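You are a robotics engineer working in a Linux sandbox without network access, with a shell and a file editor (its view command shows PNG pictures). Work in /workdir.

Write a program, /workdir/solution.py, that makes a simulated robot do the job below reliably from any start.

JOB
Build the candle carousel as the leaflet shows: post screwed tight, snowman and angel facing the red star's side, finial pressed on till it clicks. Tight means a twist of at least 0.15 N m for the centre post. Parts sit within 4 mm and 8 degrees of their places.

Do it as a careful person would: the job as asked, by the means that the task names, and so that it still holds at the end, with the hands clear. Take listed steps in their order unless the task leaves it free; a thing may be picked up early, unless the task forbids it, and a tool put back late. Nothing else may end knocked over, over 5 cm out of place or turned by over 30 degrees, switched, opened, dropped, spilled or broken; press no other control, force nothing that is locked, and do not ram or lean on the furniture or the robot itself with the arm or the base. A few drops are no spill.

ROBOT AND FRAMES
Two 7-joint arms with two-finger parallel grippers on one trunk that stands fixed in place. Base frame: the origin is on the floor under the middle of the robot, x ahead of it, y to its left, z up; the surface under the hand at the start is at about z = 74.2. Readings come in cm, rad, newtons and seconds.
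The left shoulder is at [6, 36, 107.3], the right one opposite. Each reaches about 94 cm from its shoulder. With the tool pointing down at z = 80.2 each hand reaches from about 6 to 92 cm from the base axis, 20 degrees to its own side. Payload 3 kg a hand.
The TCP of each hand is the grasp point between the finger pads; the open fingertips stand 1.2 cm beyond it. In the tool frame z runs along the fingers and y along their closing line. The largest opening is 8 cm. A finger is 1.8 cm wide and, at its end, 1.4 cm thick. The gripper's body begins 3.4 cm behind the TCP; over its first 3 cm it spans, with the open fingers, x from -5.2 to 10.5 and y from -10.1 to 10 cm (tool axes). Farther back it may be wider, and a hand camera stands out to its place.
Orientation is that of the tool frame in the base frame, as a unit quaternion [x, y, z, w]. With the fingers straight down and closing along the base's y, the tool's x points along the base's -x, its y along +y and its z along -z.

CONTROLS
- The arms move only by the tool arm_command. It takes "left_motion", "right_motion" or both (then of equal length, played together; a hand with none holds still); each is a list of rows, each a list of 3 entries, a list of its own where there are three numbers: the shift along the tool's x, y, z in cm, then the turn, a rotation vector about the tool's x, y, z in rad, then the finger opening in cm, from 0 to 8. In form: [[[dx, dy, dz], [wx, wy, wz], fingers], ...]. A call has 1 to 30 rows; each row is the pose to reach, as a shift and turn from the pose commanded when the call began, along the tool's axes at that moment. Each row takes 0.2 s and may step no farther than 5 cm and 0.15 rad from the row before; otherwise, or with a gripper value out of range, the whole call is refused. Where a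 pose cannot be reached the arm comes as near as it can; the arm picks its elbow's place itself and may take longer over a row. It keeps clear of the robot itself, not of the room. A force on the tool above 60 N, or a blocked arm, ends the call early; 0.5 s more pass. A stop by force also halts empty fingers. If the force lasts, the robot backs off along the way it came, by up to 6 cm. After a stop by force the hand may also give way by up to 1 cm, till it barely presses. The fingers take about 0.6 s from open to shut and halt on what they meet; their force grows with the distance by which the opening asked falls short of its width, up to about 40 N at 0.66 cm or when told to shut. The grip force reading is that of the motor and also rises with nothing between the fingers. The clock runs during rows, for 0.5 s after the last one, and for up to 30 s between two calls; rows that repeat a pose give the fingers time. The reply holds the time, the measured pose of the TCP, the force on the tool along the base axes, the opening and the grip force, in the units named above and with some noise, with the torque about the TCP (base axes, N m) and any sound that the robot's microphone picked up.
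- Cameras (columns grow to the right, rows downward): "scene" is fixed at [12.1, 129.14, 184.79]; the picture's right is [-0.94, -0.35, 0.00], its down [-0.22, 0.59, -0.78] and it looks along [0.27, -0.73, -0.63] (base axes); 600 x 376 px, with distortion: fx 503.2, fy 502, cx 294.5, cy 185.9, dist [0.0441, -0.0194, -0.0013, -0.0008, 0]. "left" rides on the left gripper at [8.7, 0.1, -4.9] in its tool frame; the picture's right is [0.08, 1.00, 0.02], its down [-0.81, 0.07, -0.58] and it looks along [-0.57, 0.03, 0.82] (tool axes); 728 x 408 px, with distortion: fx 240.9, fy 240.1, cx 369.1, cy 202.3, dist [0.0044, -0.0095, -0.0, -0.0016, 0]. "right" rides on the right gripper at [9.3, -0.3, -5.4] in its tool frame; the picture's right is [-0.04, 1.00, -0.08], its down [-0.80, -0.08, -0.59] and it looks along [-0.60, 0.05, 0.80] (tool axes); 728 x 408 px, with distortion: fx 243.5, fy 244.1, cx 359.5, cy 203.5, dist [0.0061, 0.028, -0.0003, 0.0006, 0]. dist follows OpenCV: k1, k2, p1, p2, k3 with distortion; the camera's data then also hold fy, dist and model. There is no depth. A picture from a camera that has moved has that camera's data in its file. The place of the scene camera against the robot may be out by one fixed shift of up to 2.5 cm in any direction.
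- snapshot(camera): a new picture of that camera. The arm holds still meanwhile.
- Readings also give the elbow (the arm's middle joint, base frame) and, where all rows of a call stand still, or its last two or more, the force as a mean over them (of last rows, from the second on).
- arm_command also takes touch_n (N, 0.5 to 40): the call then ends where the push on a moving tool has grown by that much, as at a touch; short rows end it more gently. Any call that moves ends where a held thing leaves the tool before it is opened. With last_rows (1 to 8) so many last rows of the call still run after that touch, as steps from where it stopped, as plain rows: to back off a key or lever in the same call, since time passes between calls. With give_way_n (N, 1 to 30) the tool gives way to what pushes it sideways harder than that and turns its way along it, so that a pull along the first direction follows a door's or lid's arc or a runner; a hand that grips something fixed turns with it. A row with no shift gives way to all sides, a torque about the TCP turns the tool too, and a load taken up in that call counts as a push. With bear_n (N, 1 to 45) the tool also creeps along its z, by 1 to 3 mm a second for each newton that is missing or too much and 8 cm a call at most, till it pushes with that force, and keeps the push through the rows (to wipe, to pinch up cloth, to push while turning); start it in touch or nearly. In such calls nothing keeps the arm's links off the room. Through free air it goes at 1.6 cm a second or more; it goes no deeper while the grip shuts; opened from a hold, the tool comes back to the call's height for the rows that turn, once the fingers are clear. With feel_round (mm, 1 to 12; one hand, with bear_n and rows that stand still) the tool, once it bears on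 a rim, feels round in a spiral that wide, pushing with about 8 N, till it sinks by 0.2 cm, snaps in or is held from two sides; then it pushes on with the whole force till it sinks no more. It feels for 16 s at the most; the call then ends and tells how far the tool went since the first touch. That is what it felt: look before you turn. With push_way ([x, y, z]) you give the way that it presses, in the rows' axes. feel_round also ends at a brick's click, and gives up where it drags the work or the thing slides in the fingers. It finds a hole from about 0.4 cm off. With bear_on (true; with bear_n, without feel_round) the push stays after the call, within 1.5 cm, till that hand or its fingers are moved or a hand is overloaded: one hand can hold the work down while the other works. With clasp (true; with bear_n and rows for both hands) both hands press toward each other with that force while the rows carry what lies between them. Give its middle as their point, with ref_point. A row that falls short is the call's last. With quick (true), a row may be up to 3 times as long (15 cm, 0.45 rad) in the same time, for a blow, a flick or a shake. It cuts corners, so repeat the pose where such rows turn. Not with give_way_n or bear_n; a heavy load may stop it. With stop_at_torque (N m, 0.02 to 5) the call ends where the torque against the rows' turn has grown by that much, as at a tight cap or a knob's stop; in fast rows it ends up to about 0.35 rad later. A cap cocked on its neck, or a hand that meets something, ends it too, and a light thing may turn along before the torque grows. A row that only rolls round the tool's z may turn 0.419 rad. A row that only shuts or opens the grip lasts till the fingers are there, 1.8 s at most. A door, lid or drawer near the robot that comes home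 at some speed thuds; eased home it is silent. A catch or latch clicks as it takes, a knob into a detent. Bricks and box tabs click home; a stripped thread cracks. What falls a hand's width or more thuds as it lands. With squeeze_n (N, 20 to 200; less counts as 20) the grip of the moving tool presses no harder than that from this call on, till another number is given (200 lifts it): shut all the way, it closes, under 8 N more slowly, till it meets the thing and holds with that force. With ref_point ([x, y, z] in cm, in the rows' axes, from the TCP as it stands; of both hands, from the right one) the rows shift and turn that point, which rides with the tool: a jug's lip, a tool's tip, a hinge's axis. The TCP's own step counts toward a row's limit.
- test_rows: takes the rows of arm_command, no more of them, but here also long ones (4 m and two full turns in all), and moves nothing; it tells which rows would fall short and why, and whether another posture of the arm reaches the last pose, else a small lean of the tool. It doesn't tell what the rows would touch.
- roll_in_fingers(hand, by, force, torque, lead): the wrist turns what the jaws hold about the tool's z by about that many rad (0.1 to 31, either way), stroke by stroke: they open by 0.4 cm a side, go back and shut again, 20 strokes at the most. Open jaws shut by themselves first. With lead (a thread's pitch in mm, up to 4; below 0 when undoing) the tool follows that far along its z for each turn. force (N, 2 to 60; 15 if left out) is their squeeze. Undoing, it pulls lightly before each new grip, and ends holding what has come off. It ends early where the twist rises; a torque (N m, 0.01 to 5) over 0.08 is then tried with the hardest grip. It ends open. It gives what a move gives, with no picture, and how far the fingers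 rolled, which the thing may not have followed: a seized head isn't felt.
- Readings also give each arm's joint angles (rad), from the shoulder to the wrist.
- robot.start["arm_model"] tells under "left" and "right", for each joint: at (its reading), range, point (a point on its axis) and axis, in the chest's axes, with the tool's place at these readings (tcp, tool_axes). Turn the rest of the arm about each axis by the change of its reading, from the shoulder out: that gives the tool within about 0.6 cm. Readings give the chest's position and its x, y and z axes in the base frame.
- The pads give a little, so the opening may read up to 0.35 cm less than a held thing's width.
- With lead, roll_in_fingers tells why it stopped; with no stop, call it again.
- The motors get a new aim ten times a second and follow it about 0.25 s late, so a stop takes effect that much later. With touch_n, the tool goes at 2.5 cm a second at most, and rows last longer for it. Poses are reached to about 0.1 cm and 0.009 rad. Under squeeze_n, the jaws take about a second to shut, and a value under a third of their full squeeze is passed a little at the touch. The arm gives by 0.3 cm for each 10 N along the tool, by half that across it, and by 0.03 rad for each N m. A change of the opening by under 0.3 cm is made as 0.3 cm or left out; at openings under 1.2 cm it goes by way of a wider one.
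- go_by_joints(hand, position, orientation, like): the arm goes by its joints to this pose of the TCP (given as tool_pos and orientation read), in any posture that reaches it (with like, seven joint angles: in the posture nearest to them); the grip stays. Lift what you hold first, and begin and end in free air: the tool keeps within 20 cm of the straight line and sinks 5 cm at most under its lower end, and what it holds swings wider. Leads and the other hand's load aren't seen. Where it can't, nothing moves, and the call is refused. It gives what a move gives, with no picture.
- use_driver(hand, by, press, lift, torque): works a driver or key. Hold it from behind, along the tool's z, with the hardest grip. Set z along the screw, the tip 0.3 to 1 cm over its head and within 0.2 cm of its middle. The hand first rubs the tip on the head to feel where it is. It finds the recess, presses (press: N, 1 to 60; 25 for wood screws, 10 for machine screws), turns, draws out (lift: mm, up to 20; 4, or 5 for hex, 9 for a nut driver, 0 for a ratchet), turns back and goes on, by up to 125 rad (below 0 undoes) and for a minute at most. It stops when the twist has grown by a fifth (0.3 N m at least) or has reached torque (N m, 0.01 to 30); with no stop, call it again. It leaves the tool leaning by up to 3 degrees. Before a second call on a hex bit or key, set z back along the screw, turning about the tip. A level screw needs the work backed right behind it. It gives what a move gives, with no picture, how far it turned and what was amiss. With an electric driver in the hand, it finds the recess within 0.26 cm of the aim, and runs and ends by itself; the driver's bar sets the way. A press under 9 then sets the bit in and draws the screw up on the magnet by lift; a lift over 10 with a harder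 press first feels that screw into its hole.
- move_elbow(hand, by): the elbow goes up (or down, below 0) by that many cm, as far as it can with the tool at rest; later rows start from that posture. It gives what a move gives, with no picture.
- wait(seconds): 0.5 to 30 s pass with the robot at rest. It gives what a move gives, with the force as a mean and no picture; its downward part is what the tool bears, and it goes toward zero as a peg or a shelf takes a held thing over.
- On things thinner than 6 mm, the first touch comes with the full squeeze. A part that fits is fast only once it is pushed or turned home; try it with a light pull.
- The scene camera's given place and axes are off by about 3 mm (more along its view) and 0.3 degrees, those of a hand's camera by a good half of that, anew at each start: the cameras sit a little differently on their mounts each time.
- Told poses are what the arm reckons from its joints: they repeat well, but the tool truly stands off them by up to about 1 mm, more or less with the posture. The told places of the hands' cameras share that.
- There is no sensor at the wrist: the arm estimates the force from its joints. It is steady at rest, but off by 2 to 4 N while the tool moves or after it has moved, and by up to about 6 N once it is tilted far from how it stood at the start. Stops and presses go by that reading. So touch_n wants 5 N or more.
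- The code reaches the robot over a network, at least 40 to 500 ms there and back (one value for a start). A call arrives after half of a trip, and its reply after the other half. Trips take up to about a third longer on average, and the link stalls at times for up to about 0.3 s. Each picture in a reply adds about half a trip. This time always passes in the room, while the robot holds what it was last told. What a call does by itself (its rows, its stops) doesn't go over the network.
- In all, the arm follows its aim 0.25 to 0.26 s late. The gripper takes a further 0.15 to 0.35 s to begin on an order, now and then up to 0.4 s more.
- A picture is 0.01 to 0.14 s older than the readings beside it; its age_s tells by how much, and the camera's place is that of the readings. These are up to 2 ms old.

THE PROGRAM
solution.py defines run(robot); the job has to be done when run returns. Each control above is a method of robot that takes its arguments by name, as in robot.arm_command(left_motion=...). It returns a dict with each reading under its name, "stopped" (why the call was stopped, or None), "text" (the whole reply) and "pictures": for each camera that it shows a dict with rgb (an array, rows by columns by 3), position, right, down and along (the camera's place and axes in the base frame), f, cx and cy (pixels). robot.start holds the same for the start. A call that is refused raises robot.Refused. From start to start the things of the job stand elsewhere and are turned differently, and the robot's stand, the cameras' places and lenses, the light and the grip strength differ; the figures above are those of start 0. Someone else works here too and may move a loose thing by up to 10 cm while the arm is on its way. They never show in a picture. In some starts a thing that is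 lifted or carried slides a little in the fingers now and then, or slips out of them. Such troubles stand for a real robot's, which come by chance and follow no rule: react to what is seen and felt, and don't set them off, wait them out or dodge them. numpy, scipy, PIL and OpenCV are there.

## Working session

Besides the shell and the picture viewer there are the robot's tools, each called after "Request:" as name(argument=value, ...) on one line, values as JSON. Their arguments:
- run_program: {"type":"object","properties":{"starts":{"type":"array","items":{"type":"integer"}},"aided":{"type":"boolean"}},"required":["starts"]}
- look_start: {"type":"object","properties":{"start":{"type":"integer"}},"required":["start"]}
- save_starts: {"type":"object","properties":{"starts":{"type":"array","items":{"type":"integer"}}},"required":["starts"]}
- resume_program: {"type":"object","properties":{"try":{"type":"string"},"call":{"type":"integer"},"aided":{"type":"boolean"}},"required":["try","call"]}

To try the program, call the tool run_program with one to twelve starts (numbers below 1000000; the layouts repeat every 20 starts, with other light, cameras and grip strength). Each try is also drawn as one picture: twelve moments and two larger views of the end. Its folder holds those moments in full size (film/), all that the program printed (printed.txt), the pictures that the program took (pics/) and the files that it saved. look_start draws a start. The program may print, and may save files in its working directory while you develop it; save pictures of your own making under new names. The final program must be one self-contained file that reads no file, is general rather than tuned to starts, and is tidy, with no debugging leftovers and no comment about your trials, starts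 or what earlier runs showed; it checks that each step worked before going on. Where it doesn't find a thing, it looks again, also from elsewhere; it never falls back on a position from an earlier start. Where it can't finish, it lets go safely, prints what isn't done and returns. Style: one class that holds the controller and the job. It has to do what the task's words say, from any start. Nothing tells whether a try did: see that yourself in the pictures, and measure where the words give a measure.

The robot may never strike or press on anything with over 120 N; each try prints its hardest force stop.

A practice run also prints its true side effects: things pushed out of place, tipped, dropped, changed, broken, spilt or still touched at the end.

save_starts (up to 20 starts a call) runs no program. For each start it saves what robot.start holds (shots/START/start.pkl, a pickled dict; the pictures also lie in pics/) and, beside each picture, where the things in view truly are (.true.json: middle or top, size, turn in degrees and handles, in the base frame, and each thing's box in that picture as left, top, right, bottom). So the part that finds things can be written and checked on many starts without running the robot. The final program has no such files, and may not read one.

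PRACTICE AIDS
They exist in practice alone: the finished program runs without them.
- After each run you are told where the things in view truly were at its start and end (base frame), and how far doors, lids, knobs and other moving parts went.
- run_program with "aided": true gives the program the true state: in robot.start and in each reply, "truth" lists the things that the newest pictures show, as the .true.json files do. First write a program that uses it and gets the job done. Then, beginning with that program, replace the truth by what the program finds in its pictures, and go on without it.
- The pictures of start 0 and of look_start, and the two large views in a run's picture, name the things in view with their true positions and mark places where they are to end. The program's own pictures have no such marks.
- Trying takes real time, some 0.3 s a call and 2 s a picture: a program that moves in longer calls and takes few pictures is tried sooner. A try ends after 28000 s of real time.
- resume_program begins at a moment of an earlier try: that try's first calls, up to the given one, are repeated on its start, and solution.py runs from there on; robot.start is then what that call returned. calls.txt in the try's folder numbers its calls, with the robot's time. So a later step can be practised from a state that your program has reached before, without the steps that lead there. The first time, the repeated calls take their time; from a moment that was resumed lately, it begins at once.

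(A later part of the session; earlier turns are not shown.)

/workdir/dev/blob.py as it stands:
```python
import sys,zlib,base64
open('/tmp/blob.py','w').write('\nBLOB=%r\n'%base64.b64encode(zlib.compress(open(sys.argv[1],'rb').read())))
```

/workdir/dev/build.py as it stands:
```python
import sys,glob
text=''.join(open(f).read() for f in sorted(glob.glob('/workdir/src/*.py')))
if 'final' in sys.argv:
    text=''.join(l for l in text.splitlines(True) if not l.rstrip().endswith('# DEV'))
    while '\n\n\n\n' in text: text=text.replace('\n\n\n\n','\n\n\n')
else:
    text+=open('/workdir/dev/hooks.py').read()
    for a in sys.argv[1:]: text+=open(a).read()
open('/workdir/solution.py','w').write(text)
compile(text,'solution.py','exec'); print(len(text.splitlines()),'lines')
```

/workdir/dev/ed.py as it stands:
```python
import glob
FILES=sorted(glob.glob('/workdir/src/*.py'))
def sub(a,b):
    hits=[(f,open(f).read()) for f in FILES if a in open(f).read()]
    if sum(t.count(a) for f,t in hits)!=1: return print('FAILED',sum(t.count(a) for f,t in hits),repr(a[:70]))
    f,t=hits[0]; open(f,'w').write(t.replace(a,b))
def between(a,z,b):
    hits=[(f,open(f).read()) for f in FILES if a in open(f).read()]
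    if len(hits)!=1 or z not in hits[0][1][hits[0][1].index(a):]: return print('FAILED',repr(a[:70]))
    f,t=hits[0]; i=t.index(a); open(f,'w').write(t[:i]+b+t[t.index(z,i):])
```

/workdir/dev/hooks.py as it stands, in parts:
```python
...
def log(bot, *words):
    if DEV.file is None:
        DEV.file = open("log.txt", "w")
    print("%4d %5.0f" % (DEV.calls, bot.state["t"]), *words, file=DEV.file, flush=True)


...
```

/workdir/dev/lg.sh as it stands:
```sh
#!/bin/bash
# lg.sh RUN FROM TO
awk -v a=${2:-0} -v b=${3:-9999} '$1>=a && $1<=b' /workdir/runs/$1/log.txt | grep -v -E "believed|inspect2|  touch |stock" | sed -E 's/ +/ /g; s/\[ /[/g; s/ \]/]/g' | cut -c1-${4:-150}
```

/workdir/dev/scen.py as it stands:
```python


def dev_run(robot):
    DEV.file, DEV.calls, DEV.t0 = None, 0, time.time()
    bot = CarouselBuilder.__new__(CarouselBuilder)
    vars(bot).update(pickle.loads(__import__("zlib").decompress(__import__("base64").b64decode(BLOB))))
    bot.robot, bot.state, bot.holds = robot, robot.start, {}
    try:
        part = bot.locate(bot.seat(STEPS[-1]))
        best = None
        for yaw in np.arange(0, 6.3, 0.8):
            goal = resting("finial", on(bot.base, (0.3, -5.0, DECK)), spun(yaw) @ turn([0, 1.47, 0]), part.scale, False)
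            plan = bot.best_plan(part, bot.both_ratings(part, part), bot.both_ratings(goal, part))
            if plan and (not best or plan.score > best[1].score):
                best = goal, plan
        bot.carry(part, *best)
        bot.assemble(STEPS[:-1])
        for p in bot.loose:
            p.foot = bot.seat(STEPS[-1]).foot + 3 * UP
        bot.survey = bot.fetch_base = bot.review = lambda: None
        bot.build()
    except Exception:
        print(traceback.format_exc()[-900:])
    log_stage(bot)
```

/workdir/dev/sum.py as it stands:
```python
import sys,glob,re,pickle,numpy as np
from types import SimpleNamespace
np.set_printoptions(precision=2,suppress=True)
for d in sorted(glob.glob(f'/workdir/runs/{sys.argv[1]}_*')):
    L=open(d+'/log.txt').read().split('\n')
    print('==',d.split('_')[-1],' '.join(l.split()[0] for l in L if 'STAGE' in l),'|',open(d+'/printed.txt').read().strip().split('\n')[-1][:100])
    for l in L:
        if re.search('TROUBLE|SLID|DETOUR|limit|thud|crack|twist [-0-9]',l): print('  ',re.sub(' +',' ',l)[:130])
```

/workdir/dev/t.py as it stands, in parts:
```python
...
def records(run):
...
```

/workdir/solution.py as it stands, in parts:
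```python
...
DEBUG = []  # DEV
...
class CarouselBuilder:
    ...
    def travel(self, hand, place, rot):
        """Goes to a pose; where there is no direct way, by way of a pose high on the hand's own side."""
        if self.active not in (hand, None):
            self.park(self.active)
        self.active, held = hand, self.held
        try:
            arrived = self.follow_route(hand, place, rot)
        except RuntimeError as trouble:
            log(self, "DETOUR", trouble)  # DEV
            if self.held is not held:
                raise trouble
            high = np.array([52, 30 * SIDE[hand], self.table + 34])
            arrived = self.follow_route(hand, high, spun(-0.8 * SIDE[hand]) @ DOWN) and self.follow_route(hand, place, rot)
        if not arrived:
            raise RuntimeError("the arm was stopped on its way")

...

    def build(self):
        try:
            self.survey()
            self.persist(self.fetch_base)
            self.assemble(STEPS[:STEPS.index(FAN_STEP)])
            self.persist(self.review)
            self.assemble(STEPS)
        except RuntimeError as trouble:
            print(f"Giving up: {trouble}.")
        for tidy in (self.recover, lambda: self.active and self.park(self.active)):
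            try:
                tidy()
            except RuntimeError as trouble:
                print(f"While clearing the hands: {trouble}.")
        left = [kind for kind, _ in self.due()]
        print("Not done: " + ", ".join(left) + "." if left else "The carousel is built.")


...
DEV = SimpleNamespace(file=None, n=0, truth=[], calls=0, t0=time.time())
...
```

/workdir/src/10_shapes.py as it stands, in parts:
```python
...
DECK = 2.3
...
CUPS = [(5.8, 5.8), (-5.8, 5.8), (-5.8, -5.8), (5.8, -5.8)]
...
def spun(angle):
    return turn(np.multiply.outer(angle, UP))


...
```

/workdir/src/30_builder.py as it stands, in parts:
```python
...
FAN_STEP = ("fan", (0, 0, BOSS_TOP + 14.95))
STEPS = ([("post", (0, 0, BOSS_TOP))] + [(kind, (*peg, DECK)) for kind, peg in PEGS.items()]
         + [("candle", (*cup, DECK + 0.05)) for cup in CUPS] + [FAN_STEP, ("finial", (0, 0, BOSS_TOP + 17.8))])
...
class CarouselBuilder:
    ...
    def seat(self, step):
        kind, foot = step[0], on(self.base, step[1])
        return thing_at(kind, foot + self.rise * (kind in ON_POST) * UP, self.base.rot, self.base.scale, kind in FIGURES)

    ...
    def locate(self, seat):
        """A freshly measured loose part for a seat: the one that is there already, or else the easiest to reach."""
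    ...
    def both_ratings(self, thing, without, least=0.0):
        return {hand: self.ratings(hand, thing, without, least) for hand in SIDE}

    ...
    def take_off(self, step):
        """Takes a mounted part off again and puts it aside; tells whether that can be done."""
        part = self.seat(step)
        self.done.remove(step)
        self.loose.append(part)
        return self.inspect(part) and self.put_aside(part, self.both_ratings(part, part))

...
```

Request:
resume_program(try="022_start50", call=454, aided=true)

```text
start 50: the program ran to its end; ended at 1255 s after 12 calls; force stops 0; side effects: none; picture: runs/024_start50/film.png
truly, at the start (base frame, cm): carousel base middle [69.6, 3.9, 75.7], turned -80.0 degrees; fan wheel middle [76.7, 29.7, 76.0], turned 105.0 degrees; wooden tree middle [63.7, -9.5, 78.3], turned -118.0 degrees; wooden snowman middle [78.4, -16.8, 78.1], turned -74.0 degrees; wooden angel middle [68.4, -16.9, 77.9], turned 108.0 degrees; thin candle middle [60.0, -17.0, 78.3], turned -121.0 degrees; thin candle middle [64.9, -23.4, 78.3], turned 15.0 degrees; thin candle middle [70.0, -24.0, 78.3], turned 132.0 degrees; thin candle middle [75.1, -24.9, 78.3], turned 113.0 degrees; centre post middle [60.8, 28.6, 84.7], turned 105.0 degrees; brass finial middle [55.2, 36.7, 74.7], turned 66.0 degrees; fan board middle [72.6, 31.0, 75.1], turned -108.0 degrees; candle board middle [69.7, -18.1, 74.7], turned -105.0 degrees; carousel leaflet middle [96.7, 4.0, 86.8], turned -94.0 degrees
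truly, at the end (base frame, cm): carousel base middle [44.3, 0.7, 75.7], turned -63.0 degrees; fan wheel middle [76.7, 29.7, 76.0], turned 105.0 degrees; wooden tree middle [49.3, 3.2, 79.9], turned 180.0 degrees; wooden snowman middle [40.9, 4.6, 79.7], turned -61.0 degrees; wooden angel middle [45.4, -4.5, 79.5], turned -61.0 degrees; thin candle middle [52.6, -2.1, 79.9], turned -168.0 degrees; thin candle middle [47.0, 9.0, 79.9], turned 178.0 degrees; thin candle middle [36.0, 3.4, 79.9], turned -79.0 degrees; thin candle middle [41.5, -7.7, 79.9], turned 52.0 degrees; centre post middle [44.3, 0.7, 86.8], turned 63.0 degrees; brass finial middle [55.2, 36.7, 74.7], turned 66.0 degrees; fan board middle [72.6, 31.0, 75.1], turned -108.0 degrees; fittings board middle [72.8, 43.0, 45.4], turned -139.0 degrees
Traceback (most recent call last):
  File "solution.py", line 1848, in dev_run
    bot.carry(part, *best)
    ~~~~~~~~~^^^^^^^^^^^^^
TypeError: Value after * must be an iterable, not NoneType
```

```bash
cd /workdir && python - <<'E'
s=open('dev/scen.py').read()
s=s.replace("(0.3, -5.0, DECK)","(0.2, -6.6, DECK)").replace("bot.both_ratings(goal, part))","bot.both_ratings(goal, part, -0.3))")
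s=s.replace("        bot.survey =","        log(bot, 'FOUND', bot.locate(bot.seat(STEPS[-1])).foot)\n        FAN_STEP in bot.done and bot.take_off(FAN_STEP)\n        bot.take_off(STEPS[2])\n        bot.survey =")
open('dev/scen.py','w').write(s)
E
python dev/build.py /tmp/blob.py dev/scen.py
```

```text
1859 lines
```

Request:
resume_program(try="022_start50", call=454, aided=true)

```text
start 50: the program crashed; ended at 1615 s after 156 calls; force stops 0; side effects: none; picture: runs/025_start50/film.png
truly, at the start (base frame, cm): carousel base middle [69.6, 3.9, 75.7], turned -80.0 degrees; fan wheel middle [76.7, 29.7, 76.0], turned 105.0 degrees; wooden tree middle [63.7, -9.5, 78.3], turned -118.0 degrees; wooden snowman middle [78.4, -16.8, 78.1], turned -74.0 degrees; wooden angel middle [68.4, -16.9, 77.9], turned 108.0 degrees; thin candle middle [60.0, -17.0, 78.3], turned -121.0 degrees; thin candle middle [64.9, -23.4, 78.3], turned 15.0 degrees; thin candle middle [70.0, -24.0, 78.3], turned 132.0 degrees; thin candle middle [75.1, -24.9, 78.3], turned 113.0 degrees; centre post middle [60.8, 28.6, 84.7], turned 105.0 degrees; brass finial middle [55.2, 36.7, 74.7], turned 66.0 degrees; fan board middle [72.6, 31.0, 75.1], turned -108.0 degrees; candle board middle [69.7, -18.1, 74.7], turned -105.0 degrees; carousel leaflet middle [96.7, 4.0, 86.8], turned -94.0 degrees
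truly, at the end (base frame, cm): carousel base middle [44.3, 0.7, 75.7], turned -63.0 degrees; fan wheel middle [48.6, -27.0, 75.1], turned 43.0 degrees; wooden tree middle [49.3, 3.2, 79.9], turned 180.0 degrees; wooden snowman middle [40.9, 4.6, 79.7], turned -61.0 degrees; wooden angel middle [68.5, -30.0, 76.9], turned -90.0 degrees; thin candle middle [52.6, -2.1, 79.9], turned -168.0 degrees; thin candle middle [47.0, 9.0, 79.9], turned 177.0 degrees; thin candle middle [36.0, 3.4, 79.9], turned -79.0 degrees; thin candle middle [41.5, -7.7, 79.9], turned 52.0 degrees; centre post middle [44.3, 0.7, 86.8], turned 63.0 degrees; brass finial middle [37.9, -2.8, 77.3], turned -159.0 degrees; candle board middle [69.7, -18.1, 74.7], turned -105.0 degrees
Traceback (most recent call last):
  File "solution.py", line 1856, in dev_run
    bot.build()
    ~~~~~~~~~^^
  File "solution.py", line 1737, in build
    self.assemble(STEPS[:STEPS.index(FAN_STEP)])
    ~~~~~~~~~~~~~^^^^^^^^^^^^^^^^^^^^^^^^^^^^^^^
  File "solution.py", line 1730, in assemble
    log_stage(self)  # DEV
    ~~~~~~~~~^^^^^^
  File "solution.py", line 1819, in log_stage
    pickle.dump({k: v for k, v in vars(bot).items() if k not in ("robot", "state", "holds")} | {"state": slim(bot)}, f)
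    ~~~~~~~~~~~^^^^^^^^^^^^^^^^^^^^^^^^^^^^^^^^^^^^^^^^^^^^^^^^^^^^^^^^^^^^^^^^^^^^^^^^^^^^^^^^^^^^^^^^^^^^^^^^^^^^^^^^
AttributeError: Can't get local object 'dev_run.<locals>.<lambda>'

Traceback (most recent call last):
  File "solution.py", line 1752, in run
    return dev_run(robot)  # DEV
  File "solution.py", line 1859, in dev_run
    log_stage(bot)
    ~~~~~~~~~^^^^^
  File "solution.py", line 1819, in log_stage
    pickle.dump({k: v for k, v in vars(bot).items() if k not in ("robot", "state", "holds")} | {"state": slim(bot)}, f)
    ~~~~~~~~~~~^^^^^^^^^^^^^^^^^^^^^^^^^^^^^^^^^^^^^^^^^^^^^^^^^^^^^^^^^^^^^^^^^^^^^^^^^^^^^^^^^^^^^^^^^^^^^^^^^^^^^^^^
AttributeError: Can't get local object 'dev_run.<locals>.<lambda>'
```

```bash
cd /workdir && dev/lg.sh 025_start50 55 160 125 | grep -v -E "track|pregrasp|width"; python dev/build.py
```

```text
 62 1402 inspect3 fan [44.24 0.65 94.24] t0 m0.57 p0.80 | err [0.04 -0.05 0.04] t0
 62 1402 mount fan [0.01 -0.01 -0.06] True 0.0
 69 1415 inspect3 finial [43.29 2.35 97.96] t0 m0.12 p0.11 | err [5.39 5.15 20.66] t82
 71 1419 inspect4 finial [43.64 2.27 99.54] t84 m0.03 p0.04 | err [5.74 5.07 22.24] t82
 104 1479 inspect3 finial [37.9 -2.75 77.21] t84 m0.48 p0.81 | err [0. 0.05 -0.09] t82
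 104 1479 FOUND [37.99 -4.56 77.03]
 111 1494 inspect3 fan [44.23 0.66 94.38] t0 m0.57 p0.79 | err [0.03 -0.04 0.18] t0
 111 1494 grasp fan right way 0 lean 0 score 4.4
 125 1538 lowered [0.05 0.05 -0.] [-2.0, -0.5, 1.6] True
 138 1573 inspect3 angel [45.35 -4.55 79.56] t0 y-61.3 m0.67 p0.67 c1.06 | err [-0.05 -0.05 0.06] t0 dy-0.3
 138 1573 grasp angel right way 16 lean 35 score 3.22
 154 1611 lowered [-0. 0. -0.05] [-2.3, 1.5, 2.1] True
1830 lines
```

Request:
run_program(starts=[63,64,65,66,68,73,76,77,80,85,97,71], aided=true)

```text
start 63: the program ran to its end; ended at 1537 s after 563 calls; force stops 0; side effects: none; picture: runs/026_start63/film.png
truly, at the start (base frame, cm): carousel base middle [66.8, 13.6, 75.1], turned 172.0 degrees; fan wheel middle [72.9, 35.6, 75.4], turned 145.0 degrees; wooden tree middle [61.8, -6.7, 77.4], turned 95.0 degrees; wooden snowman middle [82.4, -18.8, 76.3], turned -81.0 degrees; wooden angel middle [66.0, -10.0, 77.0], turned 27.0 degrees; thin candle middle [63.1, -12.8, 77.4], turned 142.0 degrees; thin candle middle [68.2, -14.0, 77.4], turned 37.0 degrees; thin candle middle [71.2, -14.0, 77.4], turned -71.0 degrees; thin candle middle [77.5, -10.1, 77.4], turned -27.0 degrees; centre post middle [57.3, 33.3, 83.0], turned -32.0 degrees; brass finial middle [53.1, 40.6, 74.2], turned 54.0 degrees; candle board middle [70.2, -10.3, 74.2], turned -80.0 degrees; fan board middle [69.2, 36.2, 74.6], turned -99.0 degrees
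truly, at the end (base frame, cm): carousel base middle [43.8, 0.6, 75.1], turned -88.0 degrees; fan wheel middle [43.8, 0.7, 91.2], turned 71.0 degrees; wooden tree middle [48.8, 0.8, 78.8], turned 8.0 degrees; wooden snowman middle [42.6, 5.0, 78.6], turned -88.0 degrees; wooden angel middle [42.9, -3.8, 78.4], turned -86.0 degrees; thin candle middle [49.5, -4.5, 78.8], turned -169.0 degrees; thin candle middle [38.2, 5.9, 78.8], turned -1.0 degrees; thin candle middle [38.6, -5.0, 78.8], turned -156.0 degrees; thin candle middle [49.0, 6.3, 78.8], turned -116.0 degrees; centre post middle [43.8, 0.6, 84.8], turned 29.0 degrees; brass finial middle [43.8, 0.6, 94.2], turned 95.0 degrees
Trouble: the angel doesn't go into its seat.
The carousel is built.

start 64: the program ran to its end; ended at 1221 s after 493 calls; force stops 0; side effects: none; picture: runs/026_start64/film.png
truly, at the start (base frame, cm): carousel base middle [71.8, 13.1, 75.0], turned 8.0 degrees; fan wheel middle [74.9, 36.1, 75.3], turned 92.0 degrees; wooden tree middle [64.2, -5.5, 77.4], turned 154.0 degrees; wooden snowman middle [83.2, -0.4, 77.2], turned 106.0 degrees; wooden angel middle [74.5, -2.1, 77.0], turned 136.0 degrees; thin candle middle [64.1, -10.3, 77.4], turned -125.0 degrees; thin candle middle [69.3, -6.8, 77.4], turned 118.0 degrees; thin candle middle [74.6, -7.2, 77.4], turned 3.0 degrees; thin candle middle [82.4, -10.3, 77.4], turned 60.0 degrees; centre post middle [63.2, 27.7, 83.2], turned 36.0 degrees; brass finial middle [63.9, 49.8, 74.1], turned -150.0 degrees; fan board middle [71.0, 35.8, 74.5], turned -86.0 degrees; candle board middle [73.9, -5.1, 74.1], turned -85.0 degrees
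truly, at the end (base frame, cm): carousel base middle [44.5, 0.9, 75.0], turned -94.0 degrees; fan wheel middle [44.4, 0.9, 91.9], turned -2.0 degrees; wooden tree middle [49.6, 0.6, 78.8], turned 60.0 degrees; wooden snowman middle [43.7, 5.6, 78.6], turned -97.0 degrees; wooden angel middle [43.0, -3.6, 78.4], turned -94.0 degrees; thin candle middle [49.8, -5.2, 78.8], turned -128.0 degrees; thin candle middle [50.6, 6.2, 78.8], turned 25.0 degrees; thin candle middle [39.2, 7.0, 78.9], turned -78.0 degrees; thin candle middle [38.4, -4.4, 78.9], turned 57.0 degrees; centre post middle [44.5, 0.9, 85.1], turned 160.0 degrees; brass finial middle [44.5, 0.9, 95.0], turned 86.0 degrees
The carousel is built.

start 65: the program ran to its end; ended at 1574 s after 586 calls; force stops 0; side effects: none; picture: runs/026_start65/film.png
truly, at the start (base frame, cm): carousel base middle [70.7, -2.0, 75.3], turned -93.0 degrees; fan wheel middle [74.0, 25.4, 75.7], turned -16.0 degrees; wooden tree middle [53.1, -15.0, 77.8], turned 47.0 degrees; wooden snowman middle [78.8, -13.3, 74.8], turned 137.0 degrees; wooden angel middle [65.6, -17.0, 77.4], turned -7.0 degrees; thin candle middle [54.5, -22.8, 77.8], turned -55.0 degrees; thin candle middle [61.1, -25.4, 77.8], turned 18.0 degrees; thin candle middle [64.6, -27.5, 77.8], turned 21.0 degrees; thin candle middle [73.7, -24.0, 77.8], turned 98.0 degrees; centre post middle [59.0, 23.2, 84.0], turned -149.0 degrees; brass finial middle [58.3, 28.9, 75.3], turned 81.0 degrees; fan board middle [70.1, 26.3, 74.8], turned -104.0 degrees; candle board middle [64.0, -21.9, 74.4], turned -91.0 degrees; carousel leaflet middle [94.9, 0.6, 86.0], turned -102.0 degrees
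truly, at the end (base frame, cm): carousel base middle [44.6, 4.7, 75.3], turned -74.0 degrees; fan wheel middle [44.6, 4.6, 93.0], turned -97.0 degrees; wooden tree middle [49.7, 6.1, 79.4], turned -28.0 degrees; wooden snowman middle [42.1, 9.0, 79.2], turned -73.0 degrees; wooden angel middle [44.7, -0.3, 79.0], turned -73.0 degrees; thin candle middle [48.7, 12.0, 79.4], turned -58.0 degrees; thin candle middle [37.3, 8.8, 79.4], turned -53.0 degrees; thin candle middle [40.5, -2.6, 79.4], turned 23.0 degrees; centre post middle [44.6, 4.7, 85.9], turned -53.0 degrees; brass finial middle [44.6, 4.7, 96.2], turned -10.0 degrees
The carousel is built.

start 66: the program ran to its end; ended at 1312 s after 555 calls; force stops 0; side effects: none; picture: runs/026_start66/film.png
truly, at the start (base frame, cm): carousel base middle [63.4, 17.9, 76.5], turned -67.0 degrees; fan wheel middle [64.1, 42.3, 76.8], turned -177.0 degrees; wooden tree middle [56.4, -3.4, 78.8], turned 164.0 degrees; wooden snowman middle [75.5, -3.9, 78.6], turned 27.0 degrees; wooden angel middle [59.3, -1.9, 78.5], turned -20.0 degrees; thin candle middle [57.8, -9.8, 78.8], turned 51.0 degrees; thin candle middle [65.7, -5.1, 78.8], turned -59.0 degrees; thin candle middle [70.9, -8.8, 78.8], turned 156.0 degrees; thin candle middle [73.7, -8.6, 78.8], turned 30.0 degrees; centre post middle [56.2, 30.4, 84.5], turned -33.0 degrees; brass finial middle [52.8, 48.4, 75.6], turned 152.0 degrees; fan board middle [61.4, 39.4, 76.0], turned -73.0 degrees; candle board middle [66.8, -3.9, 75.7], turned -86.0 degrees
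truly, at the end (base frame, cm): carousel base middle [38.5, 4.7, 76.5], turned -89.0 degrees; fan wheel middle [38.5, 4.7, 92.9], turned 94.0 degrees; wooden tree middle [43.3, 4.8, 80.3], turned -90.0 degrees; wooden snowman middle [37.3, 9.1, 80.1], turned -85.0 degrees; wooden angel middle [37.4, 0.3, 79.9], turned -89.0 degrees; thin candle middle [44.0, -0.7, 80.3], turned -22.0 degrees; thin candle middle [43.8, 10.3, 80.3], turned -146.0 degrees; thin candle middle [32.9, 10.2, 80.3], turned 110.0 degrees; thin candle middle [33.1, -0.9, 80.3], turned -61.0 degrees; centre post middle [38.5, 4.7, 86.3], turned 28.0 degrees; brass finial middle [38.5, 4.7, 95.9], turned 57.0 degrees; fan board middle [61.4, 39.4, 76.0], turned -73.0 degrees
The carousel is built.

start 68: the program ran to its end; ended at 1327 s after 586 calls; force stops 0; side effects: none; picture: runs/026_start68/film.png
truly, at the start (base frame, cm): carousel base middle [58.7, 18.9, 76.0], turned 177.0 degrees; fan wheel middle [65.8, 44.6, 76.4], turned -159.0 degrees; wooden tree middle [55.1, 2.8, 77.6], turned -79.0 degrees; wooden snowman middle [67.2, -0.6, 78.3], turned -144.0 degrees; wooden angel middle [64.6, -9.0, 78.1], turned -161.0 degrees; thin candle middle [63.3, -6.3, 78.5], turned -110.0 degrees; thin candle middle [67.1, -6.3, 78.5], turned -56.0 degrees; thin candle middle [72.5, -4.8, 78.5], turned -135.0 degrees; thin candle middle [76.3, -4.9, 78.5], turned -147.0 degrees; centre post middle [52.5, 37.9, 84.5], turned 14.0 degrees; brass finial middle [54.0, 54.8, 75.1], turned 38.0 degrees; fan board middle [61.8, 44.3, 75.5], turned -85.0 degrees; candle board middle [68.8, -2.2, 75.1], turned -74.0 degrees
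truly, at the end (base frame, cm): carousel base middle [41.5, -12.6, 76.0], turned -82.0 degrees; fan wheel middle [41.5, -12.6, 93.3], turned 123.0 degrees; wooden tree middle [46.6, -11.8, 80.0], turned -161.0 degrees; wooden snowman middle [39.7, -8.1, 79.8], turned -82.0 degrees; wooden angel middle [41.0, -17.4, 79.6], turned -84.0 degrees; thin candle middle [48.1, -17.5, 80.0], turned -3.0 degrees; thin candle middle [46.4, -6.0, 80.0], turned -93.0 degrees; thin candle middle [35.0, -7.6, 80.0], turned -172.0 degrees; thin candle middle [36.6, -19.1, 80.0], turned -138.0 degrees; centre post middle [41.5, -12.6, 86.4], turned 84.0 degrees; brass finial middle [41.5, -12.6, 96.5], turned 45.0 degrees; fan board middle [61.8, 44.3, 75.5], turned -85.0 degrees
The carousel is built.

start 73: the program ran to its end; ended at 1186 s after 486 calls; force stops 0; side effects: none; picture: runs/026_start73/film.png
truly, at the start (base frame, cm): carousel base middle [65.2, 9.9, 77.0], turned -65.0 degrees; fan wheel middle [66.7, 33.2, 77.4], turned 178.0 degrees; wooden tree middle [70.8, -21.8, 78.7], turned 178.0 degrees; wooden snowman middle [60.5, -12.6, 79.4], turned -129.0 degrees; wooden angel middle [69.0, -9.1, 79.2], turned -98.0 degrees; thin candle middle [62.4, -16.8, 79.7], turned 125.0 degrees; thin candle middle [67.5, -15.5, 79.7], turned 43.0 degrees; thin candle middle [74.0, -12.4, 79.7], turned -144.0 degrees; thin candle middle [82.1, -10.4, 79.7], turned -96.0 degrees; centre post middle [52.6, 26.0, 86.1], turned 149.0 degrees; brass finial middle [52.6, 32.3, 77.0], turned 79.0 degrees; candle board middle [71.2, -11.9, 76.1], turned -69.0 degrees; fan board middle [64.2, 32.9, 76.5], turned -98.0 degrees
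truly, at the end (base frame, cm): carousel base middle [44.4, 1.5, 77.0], turned -66.0 degrees; fan wheel middle [44.4, 1.5, 95.6], turned 112.0 degrees; wooden tree middle [49.6, 3.8, 81.3], turned -144.0 degrees; wooden snowman middle [41.2, 5.7, 81.0], turned -64.0 degrees; wooden angel middle [45.3, -3.5, 80.8], turned -65.0 degrees; thin candle middle [52.6, -1.6, 81.3], turned 164.0 degrees; thin candle middle [47.6, 9.7, 81.3], turned 171.0 degrees; thin candle middle [36.3, 4.8, 81.3], turned 147.0 degrees; thin candle middle [41.2, -6.6, 81.3], turned -59.0 degrees; centre post middle [44.4, 1.5, 88.1], turned 132.0 degrees; brass finial middle [44.4, 1.5, 99.0], turned -157.0 degrees
The carousel is built.

start 76: the program ran to its end; ended at 1434 s after 557 calls; force stops 0; side effects: none; picture: runs/026_start76/film.png
truly, at the start (base frame, cm): carousel base middle [76.4, -5.7, 75.8], turned -105.0 degrees; fan wheel middle [79.3, 23.7, 76.2], turned 42.0 degrees; wooden tree middle [65.1, -26.8, 78.3], turned -26.0 degrees; wooden snowman middle [70.4, -28.2, 78.1], turned -149.0 degrees; wooden angel middle [72.8, -22.9, 77.9], turned -154.0 degrees; thin candle middle [66.8, -31.2, 78.3], turned -67.0 degrees; thin candle middle [72.6, -32.0, 78.3], turned 47.0 degrees; thin candle middle [76.5, -28.5, 78.3], turned 158.0 degrees; thin candle middle [83.7, -29.2, 78.3], turned -118.0 degrees; centre post middle [67.0, 11.4, 84.5], turned 112.0 degrees; brass finial middle [59.3, 18.9, 74.9], turned 19.0 degrees; candle board middle [74.5, -27.8, 74.9], turned -76.0 degrees
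truly, at the end (base frame, cm): carousel base middle [48.9, -1.3, 75.8], turned -69.0 degrees; fan wheel middle [48.9, -1.2, 93.5], turned -28.0 degrees; wooden tree middle [53.9, 0.6, 79.9], turned 145.0 degrees; wooden snowman middle [46.0, 2.8, 79.7], turned -68.0 degrees; wooden angel middle [49.4, -6.2, 79.5], turned -70.0 degrees; thin candle middle [56.5, -4.7, 79.9], turned -14.0 degrees; thin candle middle [41.3, 2.2, 79.9], turned -21.0 degrees; thin candle middle [52.3, 6.4, 79.9], turned 166.0 degrees; thin candle middle [45.5, -8.9, 79.9], turned -130.0 degrees; centre post middle [48.9, -1.3, 86.4], turned -72.0 degrees; brass finial middle [48.9, -1.3, 96.7], turned -45.0 degrees
Trouble: the base slipped out of the fingers.
Trouble: the finial slipped out of the fingers.
The carousel is built.

start 77: the program ran to its end; ended at 1629 s after 619 calls; force stops 0; side effects: none; picture: runs/026_start77/film.png
truly, at the start (base frame, cm): carousel base middle [66.1, 7.4, 76.3], turned -90.0 degrees; fan wheel middle [64.2, 32.7, 76.6], turned 40.0 degrees; wooden tree middle [61.3, -27.4, 75.8], turned -1.0 degrees; wooden snowman middle [74.3, -11.2, 78.5], turned 20.0 degrees; wooden angel middle [52.0, -10.0, 77.4], turned -61.0 degrees; thin candle middle [56.0, -19.3, 78.7], turned -110.0 degrees; thin candle middle [62.9, -18.0, 78.7], turned 78.0 degrees; thin candle middle [67.1, -20.2, 78.7], turned 42.0 degrees; thin candle middle [72.7, -20.1, 78.7], turned -134.0 degrees; centre post middle [54.7, 26.0, 84.4], turned -46.0 degrees; brass finial middle [48.5, 29.6, 75.5], turned -152.0 degrees; fan board middle [61.8, 34.1, 75.8], turned -70.0 degrees; candle board middle [65.7, -14.7, 75.5], turned -92.0 degrees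; carousel leaflet middle [89.1, 6.6, 88.5], turned -87.0 degrees
truly, at the end (base frame, cm): carousel base middle [41.8, 8.1, 76.3], turned -85.0 degrees; fan wheel middle [41.8, 8.2, 92.8], turned -49.0 degrees; wooden tree middle [46.7, 8.6, 80.1], turned 115.0 degrees; wooden snowman middle [40.3, 12.5, 79.9], turned -86.0 degrees; wooden angel middle [41.0, 3.6, 79.7], turned -83.0 degrees; thin candle middle [47.8, 3.1, 80.1], turned -167.0 degrees; thin candle middle [46.8, 14.2, 80.1], turned -7.0 degrees; thin candle middle [35.8, 13.3, 80.1], turned -26.0 degrees; thin candle middle [36.7, 2.2, 80.1], turned 141.0 degrees; centre post middle [41.8, 8.1, 86.2], turned -162.0 degrees; brass finial middle [41.8, 8.1, 95.9], turned -52.0 degrees; fan board middle [61.8, 34.1, 75.8], turned -70.0 degrees
The carousel is built.

start 80: the program ran to its end; ended at 1476 s after 530 calls; force stops 0; side effects: none; picture: runs/026_start80/film.png
truly, at the start (base frame, cm): carousel base middle [65.9, 4.7, 76.1], turned -100.0 degrees; fan wheel middle [69.8, 34.0, 76.5], turned -68.0 degrees; wooden tree middle [68.4, -14.1, 78.5], turned -25.0 degrees; wooden snowman middle [61.7, -16.5, 78.3], turned 113.0 degrees; wooden angel middle [61.1, -30.0, 75.4], turned -10.0 degrees; thin candle middle [51.9, -19.8, 78.5], turned 57.0 degrees; thin candle middle [59.3, -19.9, 78.5], turned 46.0 degrees; thin candle middle [66.0, -19.3, 78.5], turned -147.0 degrees; thin candle middle [69.7, -18.9, 78.5], turned 108.0 degrees; centre post middle [56.2, 29.8, 84.3], turned 106.0 degrees; brass finial middle [56.0, 38.9, 76.1], turned 26.0 degrees; candle board middle [62.3, -16.8, 75.3], turned -96.0 degrees; fan board middle [66.0, 34.3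, 75.6], turned -95.0 degrees; carousel leaflet middle [91.6, 4.4, 88.1], turned -94.0 degrees
truly, at the end (base frame, cm): carousel base middle [45.8, 0.5, 76.1], turned -76.0 degrees; fan wheel middle [45.8, 0.4, 92.7], turned -144.0 degrees; wooden tree middle [50.6, 1.7, 79.9], turned -56.0 degrees; wooden snowman middle [43.6, 4.7, 79.7], turned -73.0 degrees; wooden angel middle [45.8, -4.2, 79.5], turned -75.0 degrees; thin candle middle [52.5, -3.6, 79.9], turned -17.0 degrees; thin candle middle [49.9, 7.2, 79.9], turned 3.0 degrees; thin candle middle [39.1, 4.6, 79.9], turned 153.0 degrees; thin candle middle [41.7, -6.2, 79.9], turned 29.0 degrees; centre post middle [45.8, 0.5, 86.1], turned 57.0 degrees; brass finial middle [45.8, 0.5, 95.8], turned 93.0 degrees
The carousel is built.

start 85: the program ran to its end; ended at 1382 s after 551 calls; force stops 0; side effects: none; picture: runs/026_start85/film.png
truly, at the start (base frame, cm): carousel base middle [70.7, -2.0, 75.3], turned -93.0 degrees; fan wheel middle [74.0, 25.4, 75.7], turned -16.0 degrees; wooden tree middle [53.1, -15.0, 77.8], turned 47.0 degrees; wooden snowman middle [79.0, -14.8, 74.8], turned 107.0 degrees; wooden angel middle [65.6, -17.0, 77.4], turned -7.0 degrees; thin candle middle [54.5, -22.8, 77.8], turned -55.0 degrees; thin candle middle [61.1, -25.4, 77.8], turned 18.0 degrees; thin candle middle [64.6, -27.5, 77.8], turned 21.0 degrees; thin candle middle [73.7, -24.0, 77.8], turned 98.0 degrees; centre post middle [59.0, 23.2, 84.0], turned -149.0 degrees; brass finial middle [58.3, 28.9, 75.3], turned 81.0 degrees; candle board middle [64.0, -21.9, 74.4], turned -91.0 degrees; fan board middle [70.1, 26.3, 74.8], turned -104.0 degrees
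truly, at the end (base frame, cm): carousel base middle [43.5, 4.1, 75.3], turned -79.0 degrees; fan wheel middle [43.4, 4.0, 93.0], turned -96.0 degrees; wooden tree middle [48.7, 5.1, 79.4], turned -32.0 degrees; wooden snowman middle [41.4, 8.6, 79.2], turned -76.0 degrees; wooden angel middle [43.2, -0.9, 79.0], turned -82.0 degrees; thin candle middle [50.4, -0.6, 79.4], turned -134.0 degrees; thin candle middle [48.2, 11.1, 79.4], turned -60.0 degrees; thin candle middle [36.5, 8.8, 79.4], turned -58.0 degrees; thin candle middle [38.8, -2.8, 79.4], turned 19.0 degrees; centre post middle [43.5, 4.1, 85.9], turned -58.0 degrees; brass finial middle [43.5, 4.1, 96.2], turned -15.0 degrees
Trouble: the base slipped out of the fingers.
The carousel is built.

start 97: the program ran to its end; ended at 1699 s after 620 calls; force stops 0; side effects: none; picture: runs/026_start97/film.png
truly, at the start (base frame, cm): carousel base middle [66.1, 7.4, 76.3], turned -90.0 degrees; fan wheel middle [64.2, 32.7, 76.6], turned 40.0 degrees; wooden tree middle [61.7, -29.0, 75.8], turned 13.0 degrees; wooden snowman middle [74.3, -11.3, 78.5], turned 20.0 degrees; wooden angel middle [52.0, -10.0, 77.4], turned -61.0 degrees; thin candle middle [56.0, -19.3, 78.7], turned -110.0 degrees; thin candle middle [62.9, -18.0, 78.7], turned 78.0 degrees; thin candle middle [67.1, -20.2, 78.7], turned 42.0 degrees; thin candle middle [72.7, -20.1, 78.7], turned -134.0 degrees; centre post middle [54.7, 25.9, 84.4], turned -46.0 degrees; brass finial middle [48.5, 29.6, 75.5], turned -152.0 degrees; fan board middle [61.8, 34.0, 75.8], turned -70.0 degrees; candle board middle [65.7, -14.7, 75.5], turned -92.0 degrees; carousel leaflet middle [89.1, 6.6, 88.5], turned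 -87.0 degrees
truly, at the end (base frame, cm): carousel base middle [40.8, 8.3, 76.3], turned -92.0 degrees; fan wheel middle [40.8, 8.4, 92.8], turned -67.0 degrees; wooden tree middle [45.8, 8.2, 80.1], turned 15.0 degrees; wooden snowman middle [39.8, 12.9, 79.9], turned -89.0 degrees; wooden angel middle [39.6, 3.9, 79.7], turned -91.0 degrees; thin candle middle [46.2, 2.6, 80.1], turned -170.0 degrees; thin candle middle [46.5, 13.7, 80.1], turned -13.0 degrees; thin candle middle [35.5, 14.0, 80.1], turned -31.0 degrees; thin candle middle [35.1, 3.0, 80.1], turned 144.0 degrees; centre post middle [40.8, 8.3, 86.2], turned -170.0 degrees; brass finial middle [40.8, 8.3, 95.9], turned -59.0 degrees; fan board middle [61.8, 34.0, 75.8], turned -70.0 degrees
The carousel is built.

start 71: the program ran to its end; ended at 1239 s after 503 calls; force stops 0; side effects: none; picture: runs/026_start71/film.png
truly, at the start (base frame, cm): carousel base middle [71.4, 1.5, 75.7], turned 5.0 degrees; fan wheel middle [71.0, 23.1, 76.1], turned 79.0 degrees; wooden tree middle [63.8, -15.0, 78.1], turned -180.0 degrees; wooden snowman middle [79.8, -13.2, 77.9], turned -113.0 degrees; wooden angel middle [73.6, -15.9, 77.7], turned 127.0 degrees; thin candle middle [63.8, -26.1, 78.1], turned 70.0 degrees; thin candle middle [69.7, -20.6, 78.1], turned 169.0 degrees; thin candle middle [74.5, -19.9, 78.1], turned -116.0 degrees; thin candle middle [79.7, -18.8, 78.1], turned 136.0 degrees; centre post middle [57.3, 19.7, 83.8], turned -137.0 degrees; brass finial middle [63.6, 39.0, 74.9], turned -108.0 degrees; fan board middle [67.3, 23.6, 75.3], turned -98.0 degrees; carousel leaflet middle [95.5, 6.8, 87.1], turned -89.0 degrees; candle board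 middle [70.7, -18.7, 74.9], turned -80.0 degrees
truly, at the end (base frame, cm): carousel base middle [45.9, -0.6, 75.7], turned -73.0 degrees; fan wheel middle [45.9, -0.7, 92.2], turned 5.0 degrees; wooden tree middle [50.7, 0.8, 79.5], turned -12.0 degrees; wooden snowman middle [43.5, 3.3, 79.3], turned -75.0 degrees; wooden angel middle [46.1, -5.3, 79.1], turned -72.0 degrees; thin candle middle [49.5, 6.3, 79.5], turned -1.0 degrees; thin candle middle [52.8, -4.3, 79.5], turned -99.0 degrees; thin candle middle [39.0, 3.1, 79.5], turned 173.0 degrees; thin candle middle [42.2, -7.5, 79.5], turned 121.0 degrees; centre post middle [45.9, -0.6, 85.6], turned -56.0 degrees; brass finial middle [45.9, -0.6, 95.2], turned 51.0 degrees
The carousel is built.
```

```bash
cd /workdir && python dev/sum.py 026 | grep -v "^==" | cut -c1-110; cat > dev/final_check.py <<'E'
exec(open('/workdir/dev/t.py').read())
for d in sorted(sum((glob.glob('runs/'+a+'_*') for a in sys.argv[1:]),[])):
    R=list(records(d.split('/')[1]).values()); sc=R[-1]['world']['base'].scale; worst={}
    jumps=[]; prev={}
    for r in R:
        T={t['name']:t for t in r['truth']}
        for name,t in T.items():
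            if name=='thin candle': continue
            c=np.array(t['centre'])
            if name in prev and ('board' in name or 'leaflet' in name or name=='carousel base' and r['world']['done']) and np.linalg.norm(c-prev[name])>.35: jumps.append((r['n'],name,round(np.linalg.norm(c-prev[name]),1)))
            prev[name]=c
        if 'carousel base' in T and len(r['world']['done'])>=8:
            t=T['carousel base']; rot=spun(np.radians(t['yaw']))
            for c in r['truth']:
                if c['name']=='thin candle':
                    p=(np.array(c['centre'])-t['centre'])@rot; k=int(np.argmin(np.linalg.norm(np.array(CUPS)*sc-p[:2],axis=1)))
                    worst[k]=round(np.linalg.norm(p-np.r_[CUPS[k],4.0]*sc),2)
    print(d[5:],[float(worst.get(k,9)) for k in range(4)],jumps)
E
python dev/final_check.py 022 026
```

```text
    116 356 twist 0.16 [0.36, 0.39, 0.44] [38.0, -79.0]
    136 405 twist 0.26 [0.6, 0.85, 0.59] [29.0, -88.0]
    221 635 TROUBLE the angel doesn't go into its seat
    293 813 inhand here m0.27 SLID snowman [42.67 5.09 81.58] t0 y-87.6 m0.35 p0.45 | err [-0.23 0.09 -0.32] t
    119 342 twist 0.32 [-0.07, 0.41, 0.4] [160.0, -94.0]
    118 374 twist 0.15 [0.07, 0.03, 0.31] [-48.0, -70.0]
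    140 424 twist 0.35 [0.37, 0.05, 0.35] [-52.0, -74.0]
    276 776 DETOUR there is no free way for the arm
    122 325 twist 0.32 [-0.15, 0.06, 0.29] [28.0, -89.0]
    150 381 DETOUR go_by_joints was refused: it found no way there; nothing moved
    47 90 DETOUR there is no free way for the arm
    163 377 twist 0.3 [0.42, 0.18, 0.25] [98.0, -68.0]
    185 426 twist 0.63 [0.86, 0.71, 0.38] [84.0, -82.0]
    109 322 twist 0.38 [0.05, 0.13, 0.1] [-57.0, -73.0]
    112 302 twist 0.63 [0.54, 0.81, 0.87] [132.0, -66.0]
    57 125 TROUBLE the base slipped out of the fingers
    136 406 twist 0.57 [0.23, 0.46, 0.54] [-72.0, -69.0]
    510 1319 DETOUR the finial slipped out of the fingers
    510 1319 TROUBLE the finial slipped out of the fingers
    109 341 twist 0.5 [0.13, 0.56, 0.46] [-166.0, -89.0]
    111 348 twist 0.45 [-0.31, -0.36, -0.29] [57.0, -76.0]
    49 99 DETOUR the base slipped out of the fingers
    49 99 TROUBLE the base slipped out of the fingers
    129 368 twist 0.36 [0.18, 0.6, 0.5] [-57.0, -78.0]
    259 671 DETOUR there is no free way for the arm
    114 362 twist 0.38 [0.17, 0.3, 0.18] [-167.0, -89.0]
    140 433 DETOUR go_by_joints was refused: it found no way there; nothing moved
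    334 923 DETOUR there is no free way for the arm
022_start35 [0.09, 0.05, 0.09, 0.05] []
022_start40 [0.03, 0.03, 0.1, 0.03] []
022_start41 [0.12, 0.06, 0.12, 0.12] []
022_start47 [0.13, 0.13, 0.15, 0.15] []
022_start50 [0.13, 0.09, 0.09, 0.13] []
022_start51 [0.1, 0.13, 0.08, 0.08] []
022_start52 [0.05, 0.08, 0.08, 0.1] []
022_start54 [0.15, 0.12, 0.12, 0.05] []
022_start58 [0.11, 0.07, 0.11, 0.11] []
022_start59 [0.08, 0.07, 0.17, 0.08] [(538, 'fan board', np.float64(0.7))]
022_start62 [0.11, 0.18, 0.1, 0.1] []
022_start69 [0.17, 0.09, 0.09, 0.12] []
026_start63 [0.16, 0.13, 0.11, 0.04] []
026_start64 [0.13, 0.13, 0.07, 0.07] []
026_start65 [0.07, 0.07, 0.07, 0.07] []
026_start66 [0.07, 0.09, 0.15, 0.07] []
026_start68 [0.1, 0.1, 0.1, 0.03] []
026_start71 [0.07, 0.06, 0.07, 0.07] []
026_start73 [0.06, 0.09, 0.18, 0.1] []
026_start76 [0.04, 0.07, 0.11, 0.04] []
026_start77 [0.04, 0.14, 0.2, 0.12] []
026_start80 [0.07, 0.07, 0.07, 0.07] []
026_start85 [0.05, 0.09, 0.09, 0.14] []
026_start97 [0.07, 0.07, 0.03, 0.03] []
```

```bash
cd /workdir && n=$(grep "TROUBLE" runs/026_start63/log.txt | awk '{print $1}'); dev/lg.sh 026_start63 $((n-22)) $((n+50)) 140 | grep -v track
```

```text
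 200 555 pregrasp d0.07e0.62 angel [65.98 -10.1 76.89] t0 y26.2 m0.62 p0.75 c1.39 | err [-0.02 -0.1 -0.11] t0 dy-0.8
 203 562 width 1.57 1.67 off [-0.01 -0.01 0.05]
 209 580 inhand here m0.25 angel [43.15 -3.75 81.75] t0 y-88.0 m0.26 p0.50 | err [0.15 0.15 -0.05] t4 dy15.0
 212 587 lowered [0.08 0.06 0.93] [2.3, -1.6, -0.3] True
 213 590 felt {} [0.09 0.04 0.92] None
 213 590 felt angel [43.08 -3.66 79.28] t0 y-87.7 | err [0.08 0.14 -0.12] t4 dy15.3
 214 607 . arm_command the right tool went since the first touch: [-0.03, 0.13, -0.03]
 214 607 felt {'feel_round': 4} [0.06 0.16 0.88] None
 214 607 felt angel [43.04 -3.53 79.24] t0 y-87.5 | err [0.14 -0.03 -0.16] t3 dy17.5
 217 612 lowered [0.06 0.04 0.87] [1.8, -2.3, 0.7] True
 218 630 . arm_command the right tool went since the first touch: [0.1, 0.6, -0.05]
 218 630 felt {'feel_round': 7} [0.16 0.63 0.82] None
 218 630 felt angel [43.16 -3.06 79.18] t0 y-87.6 | err [0.16 -0.06 -0.22] t2 dy17.4
 221 635 lowered [0.04 -0. 0.84] [2.0, -0.1, 0.9] True
 221 635 TROUBLE the angel doesn't go into its seat
 244 692 inspect3 angel [47.29 -24.06 76.13] t0 y-103.6 m0.70 p0.66 c1.74 | err [-0.01 -0.06 0.03] t0 dy-1.6
 244 692 mount angel [4.27 -20.39 -2.23] False 16.0
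 244 692 grasp angel right way 16 lean 35 score 3.25
 248 701 pregrasp d0.11e0.67 angel [47.25 -23.96 76.13] t0 y-103.6 m0.67 p0.62 c1.74 | err [-0.05 0.04 0.03] t0 dy-1.6
 251 708 width 1.54 1.67 off [-0.04 0. -0.06]
 256 716 inhand here m0.60 angel [43.06 -3.68 81.7] t0 y-87.7 m0.60 p0.58 | err [-0.04 0.02 -0.] t1 dy-1.7
 259 724 lowered [0.06 -0.04 0.01] [1.0, 0.1, 1.4] True
 260 727 pressed [0.07 -0.02 0.01] [-0.5, -0.5, 8.9]
```

View /workdir/runs/026_start65/film.png

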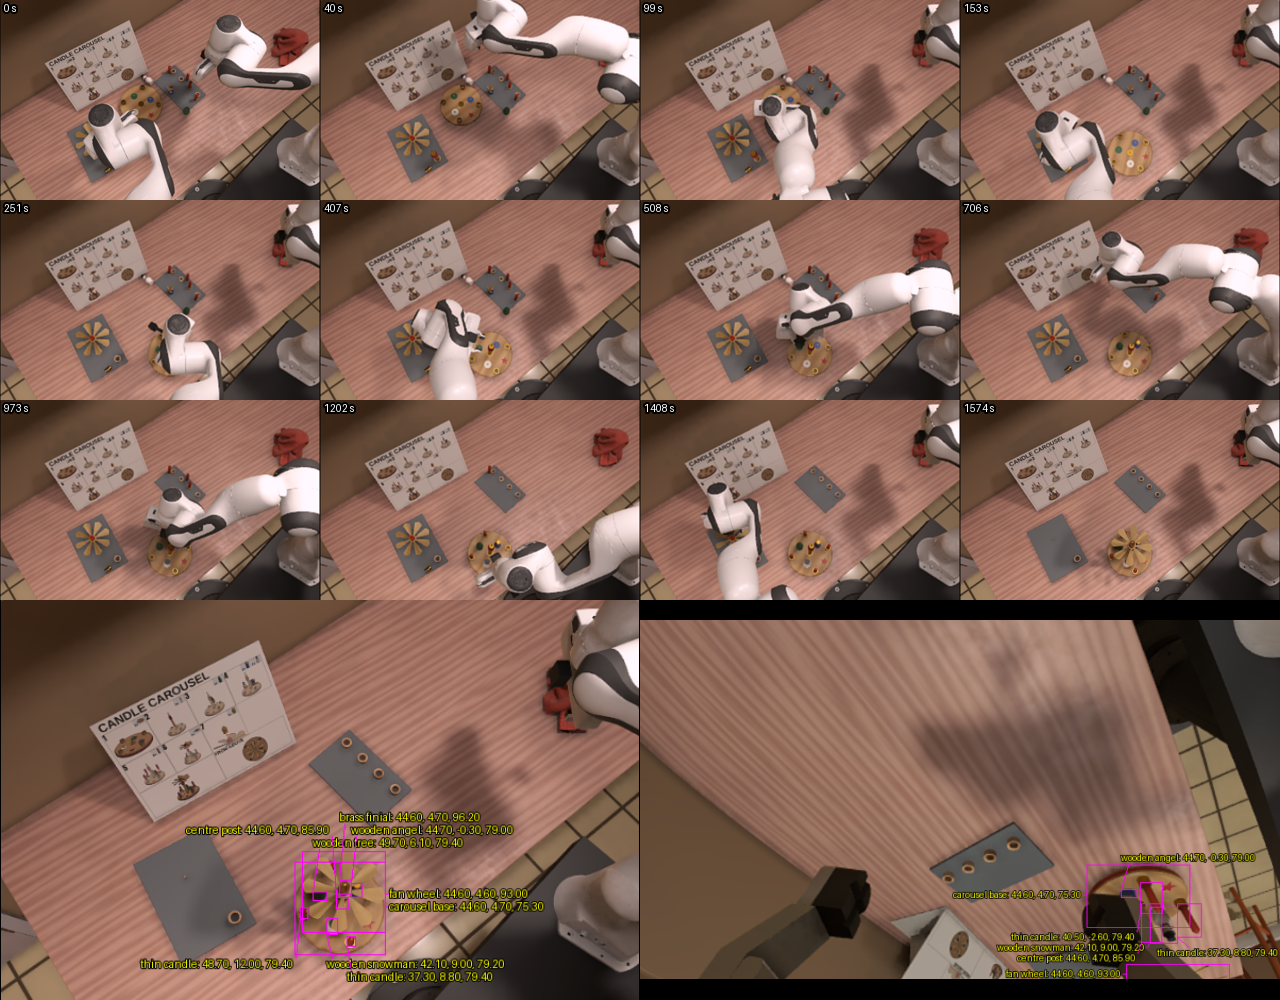

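```bash
cd /workdir && cat > /tmp/e8.py <<'E'
exec(open('/workdir/dev/ed.py').read())
sub('''            except RuntimeError as trouble:
                print(f"Trouble: {trouble}.")''','''            except (RuntimeError, ValueError) as trouble:
                print(f"Trouble: {trouble}.")''')
sub('''        except RuntimeError as trouble:
            print(f"Giving up''','''        except Exception as trouble:
            print(f"Giving up''')
sub('''    def build(self):
''','''    def build(self):
        """Does the whole job; whatever happens, it ends with empty hands clear of the work."""
''')
E
python /tmp/e8.py; python dev/build.py final; python - <<'E'
import ast,re,builtins
src=open('/workdir/solution.py').read(); t=ast.parse(src)
words=re.findall(r'\w+',src)
for n in ast.walk(t):
    if isinstance(n,ast.FunctionDef):
        if words.count(n.name)<2: print('unused def',n.name)
        st={x.id for x in ast.walk(n) if isinstance(x,ast.Name) and isinstance(x.ctx,ast.Store)}|{a.arg for a in n.args.args}
        ld={x.id for x in ast.walk(n) if isinstance(x,ast.Name) and isinstance(x.ctx,ast.Load)}
        if st-ld-{'_','self'}: print('unused in',n.name,st-ld-{'_','self'})
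stores={x.id for x in ast.walk(t) if isinstance(x,ast.Name) and isinstance(x.ctx,ast.Store)}|{x.arg for x in ast.walk(t) if isinstance(x,ast.arg)}|{x.name for x in ast.walk(t) if isinstance(x,(ast.FunctionDef,ast.ClassDef,ast.ExceptHandler))}|{a.asname or a.name for x in ast.walk(t) if isinstance(x,(ast.Import,ast.ImportFrom)) for a in x.names}
loads={x.id for x in ast.walk(t) if isinstance(x,ast.Name) and isinstance(x.ctx,ast.Load)}
print('undefined',loads-stores-set(dir(builtins))); print('unused consts',[s for s in stores if s and s.isupper() and s not in loads])
print([ (i+1,len(l)) for i,l in enumerate(src.split('\n')) if len(l)>135]); print(re.findall(r'.*(?:DEV|DEBUG|log_|truth|open\(|pickle).*',src)); print(repr(src[-120:]))
E
grep -n "#" solution.py | cut -c1-150
```

```text
1720 lines
unused def __init__
undefined set()
unused consts []
[(309, 136), (1116, 137), (1176, 136)]
[]
': " + ", ".join(left) + "." if left else "The carousel is built.")\n\n\ndef run(robot):\n    CarouselBuilder(robot).build()\n'
14:# Turned bodies, foot first, piece by piece: colour and (height, radius) points.
41:# First guesses for board, deck and table: log brightness against the table, log red over green, log yellow over blue.
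43:# The colour by which a part is first spotted, and its height on the part.
46:# How much of its paint a good picture shows of a part whose colours are hard to tell from the room's.
49:# The angles from upright at which each part can lie on a flat top.
349:# Where a part can be held, as (height, radius); the best place first.
353:# Where on the pads that place may lie, in the tool frame.
886:# The leaflet's steps after the base, in order: each part and the place of its foot on the base.
890:# How far each part sinks onto or into its seat.
914:    # Moving
1014:    # What is where
1067:    # Looking
1310:    # Planning grasps
1357:    # Handling
1495:    # The job
```

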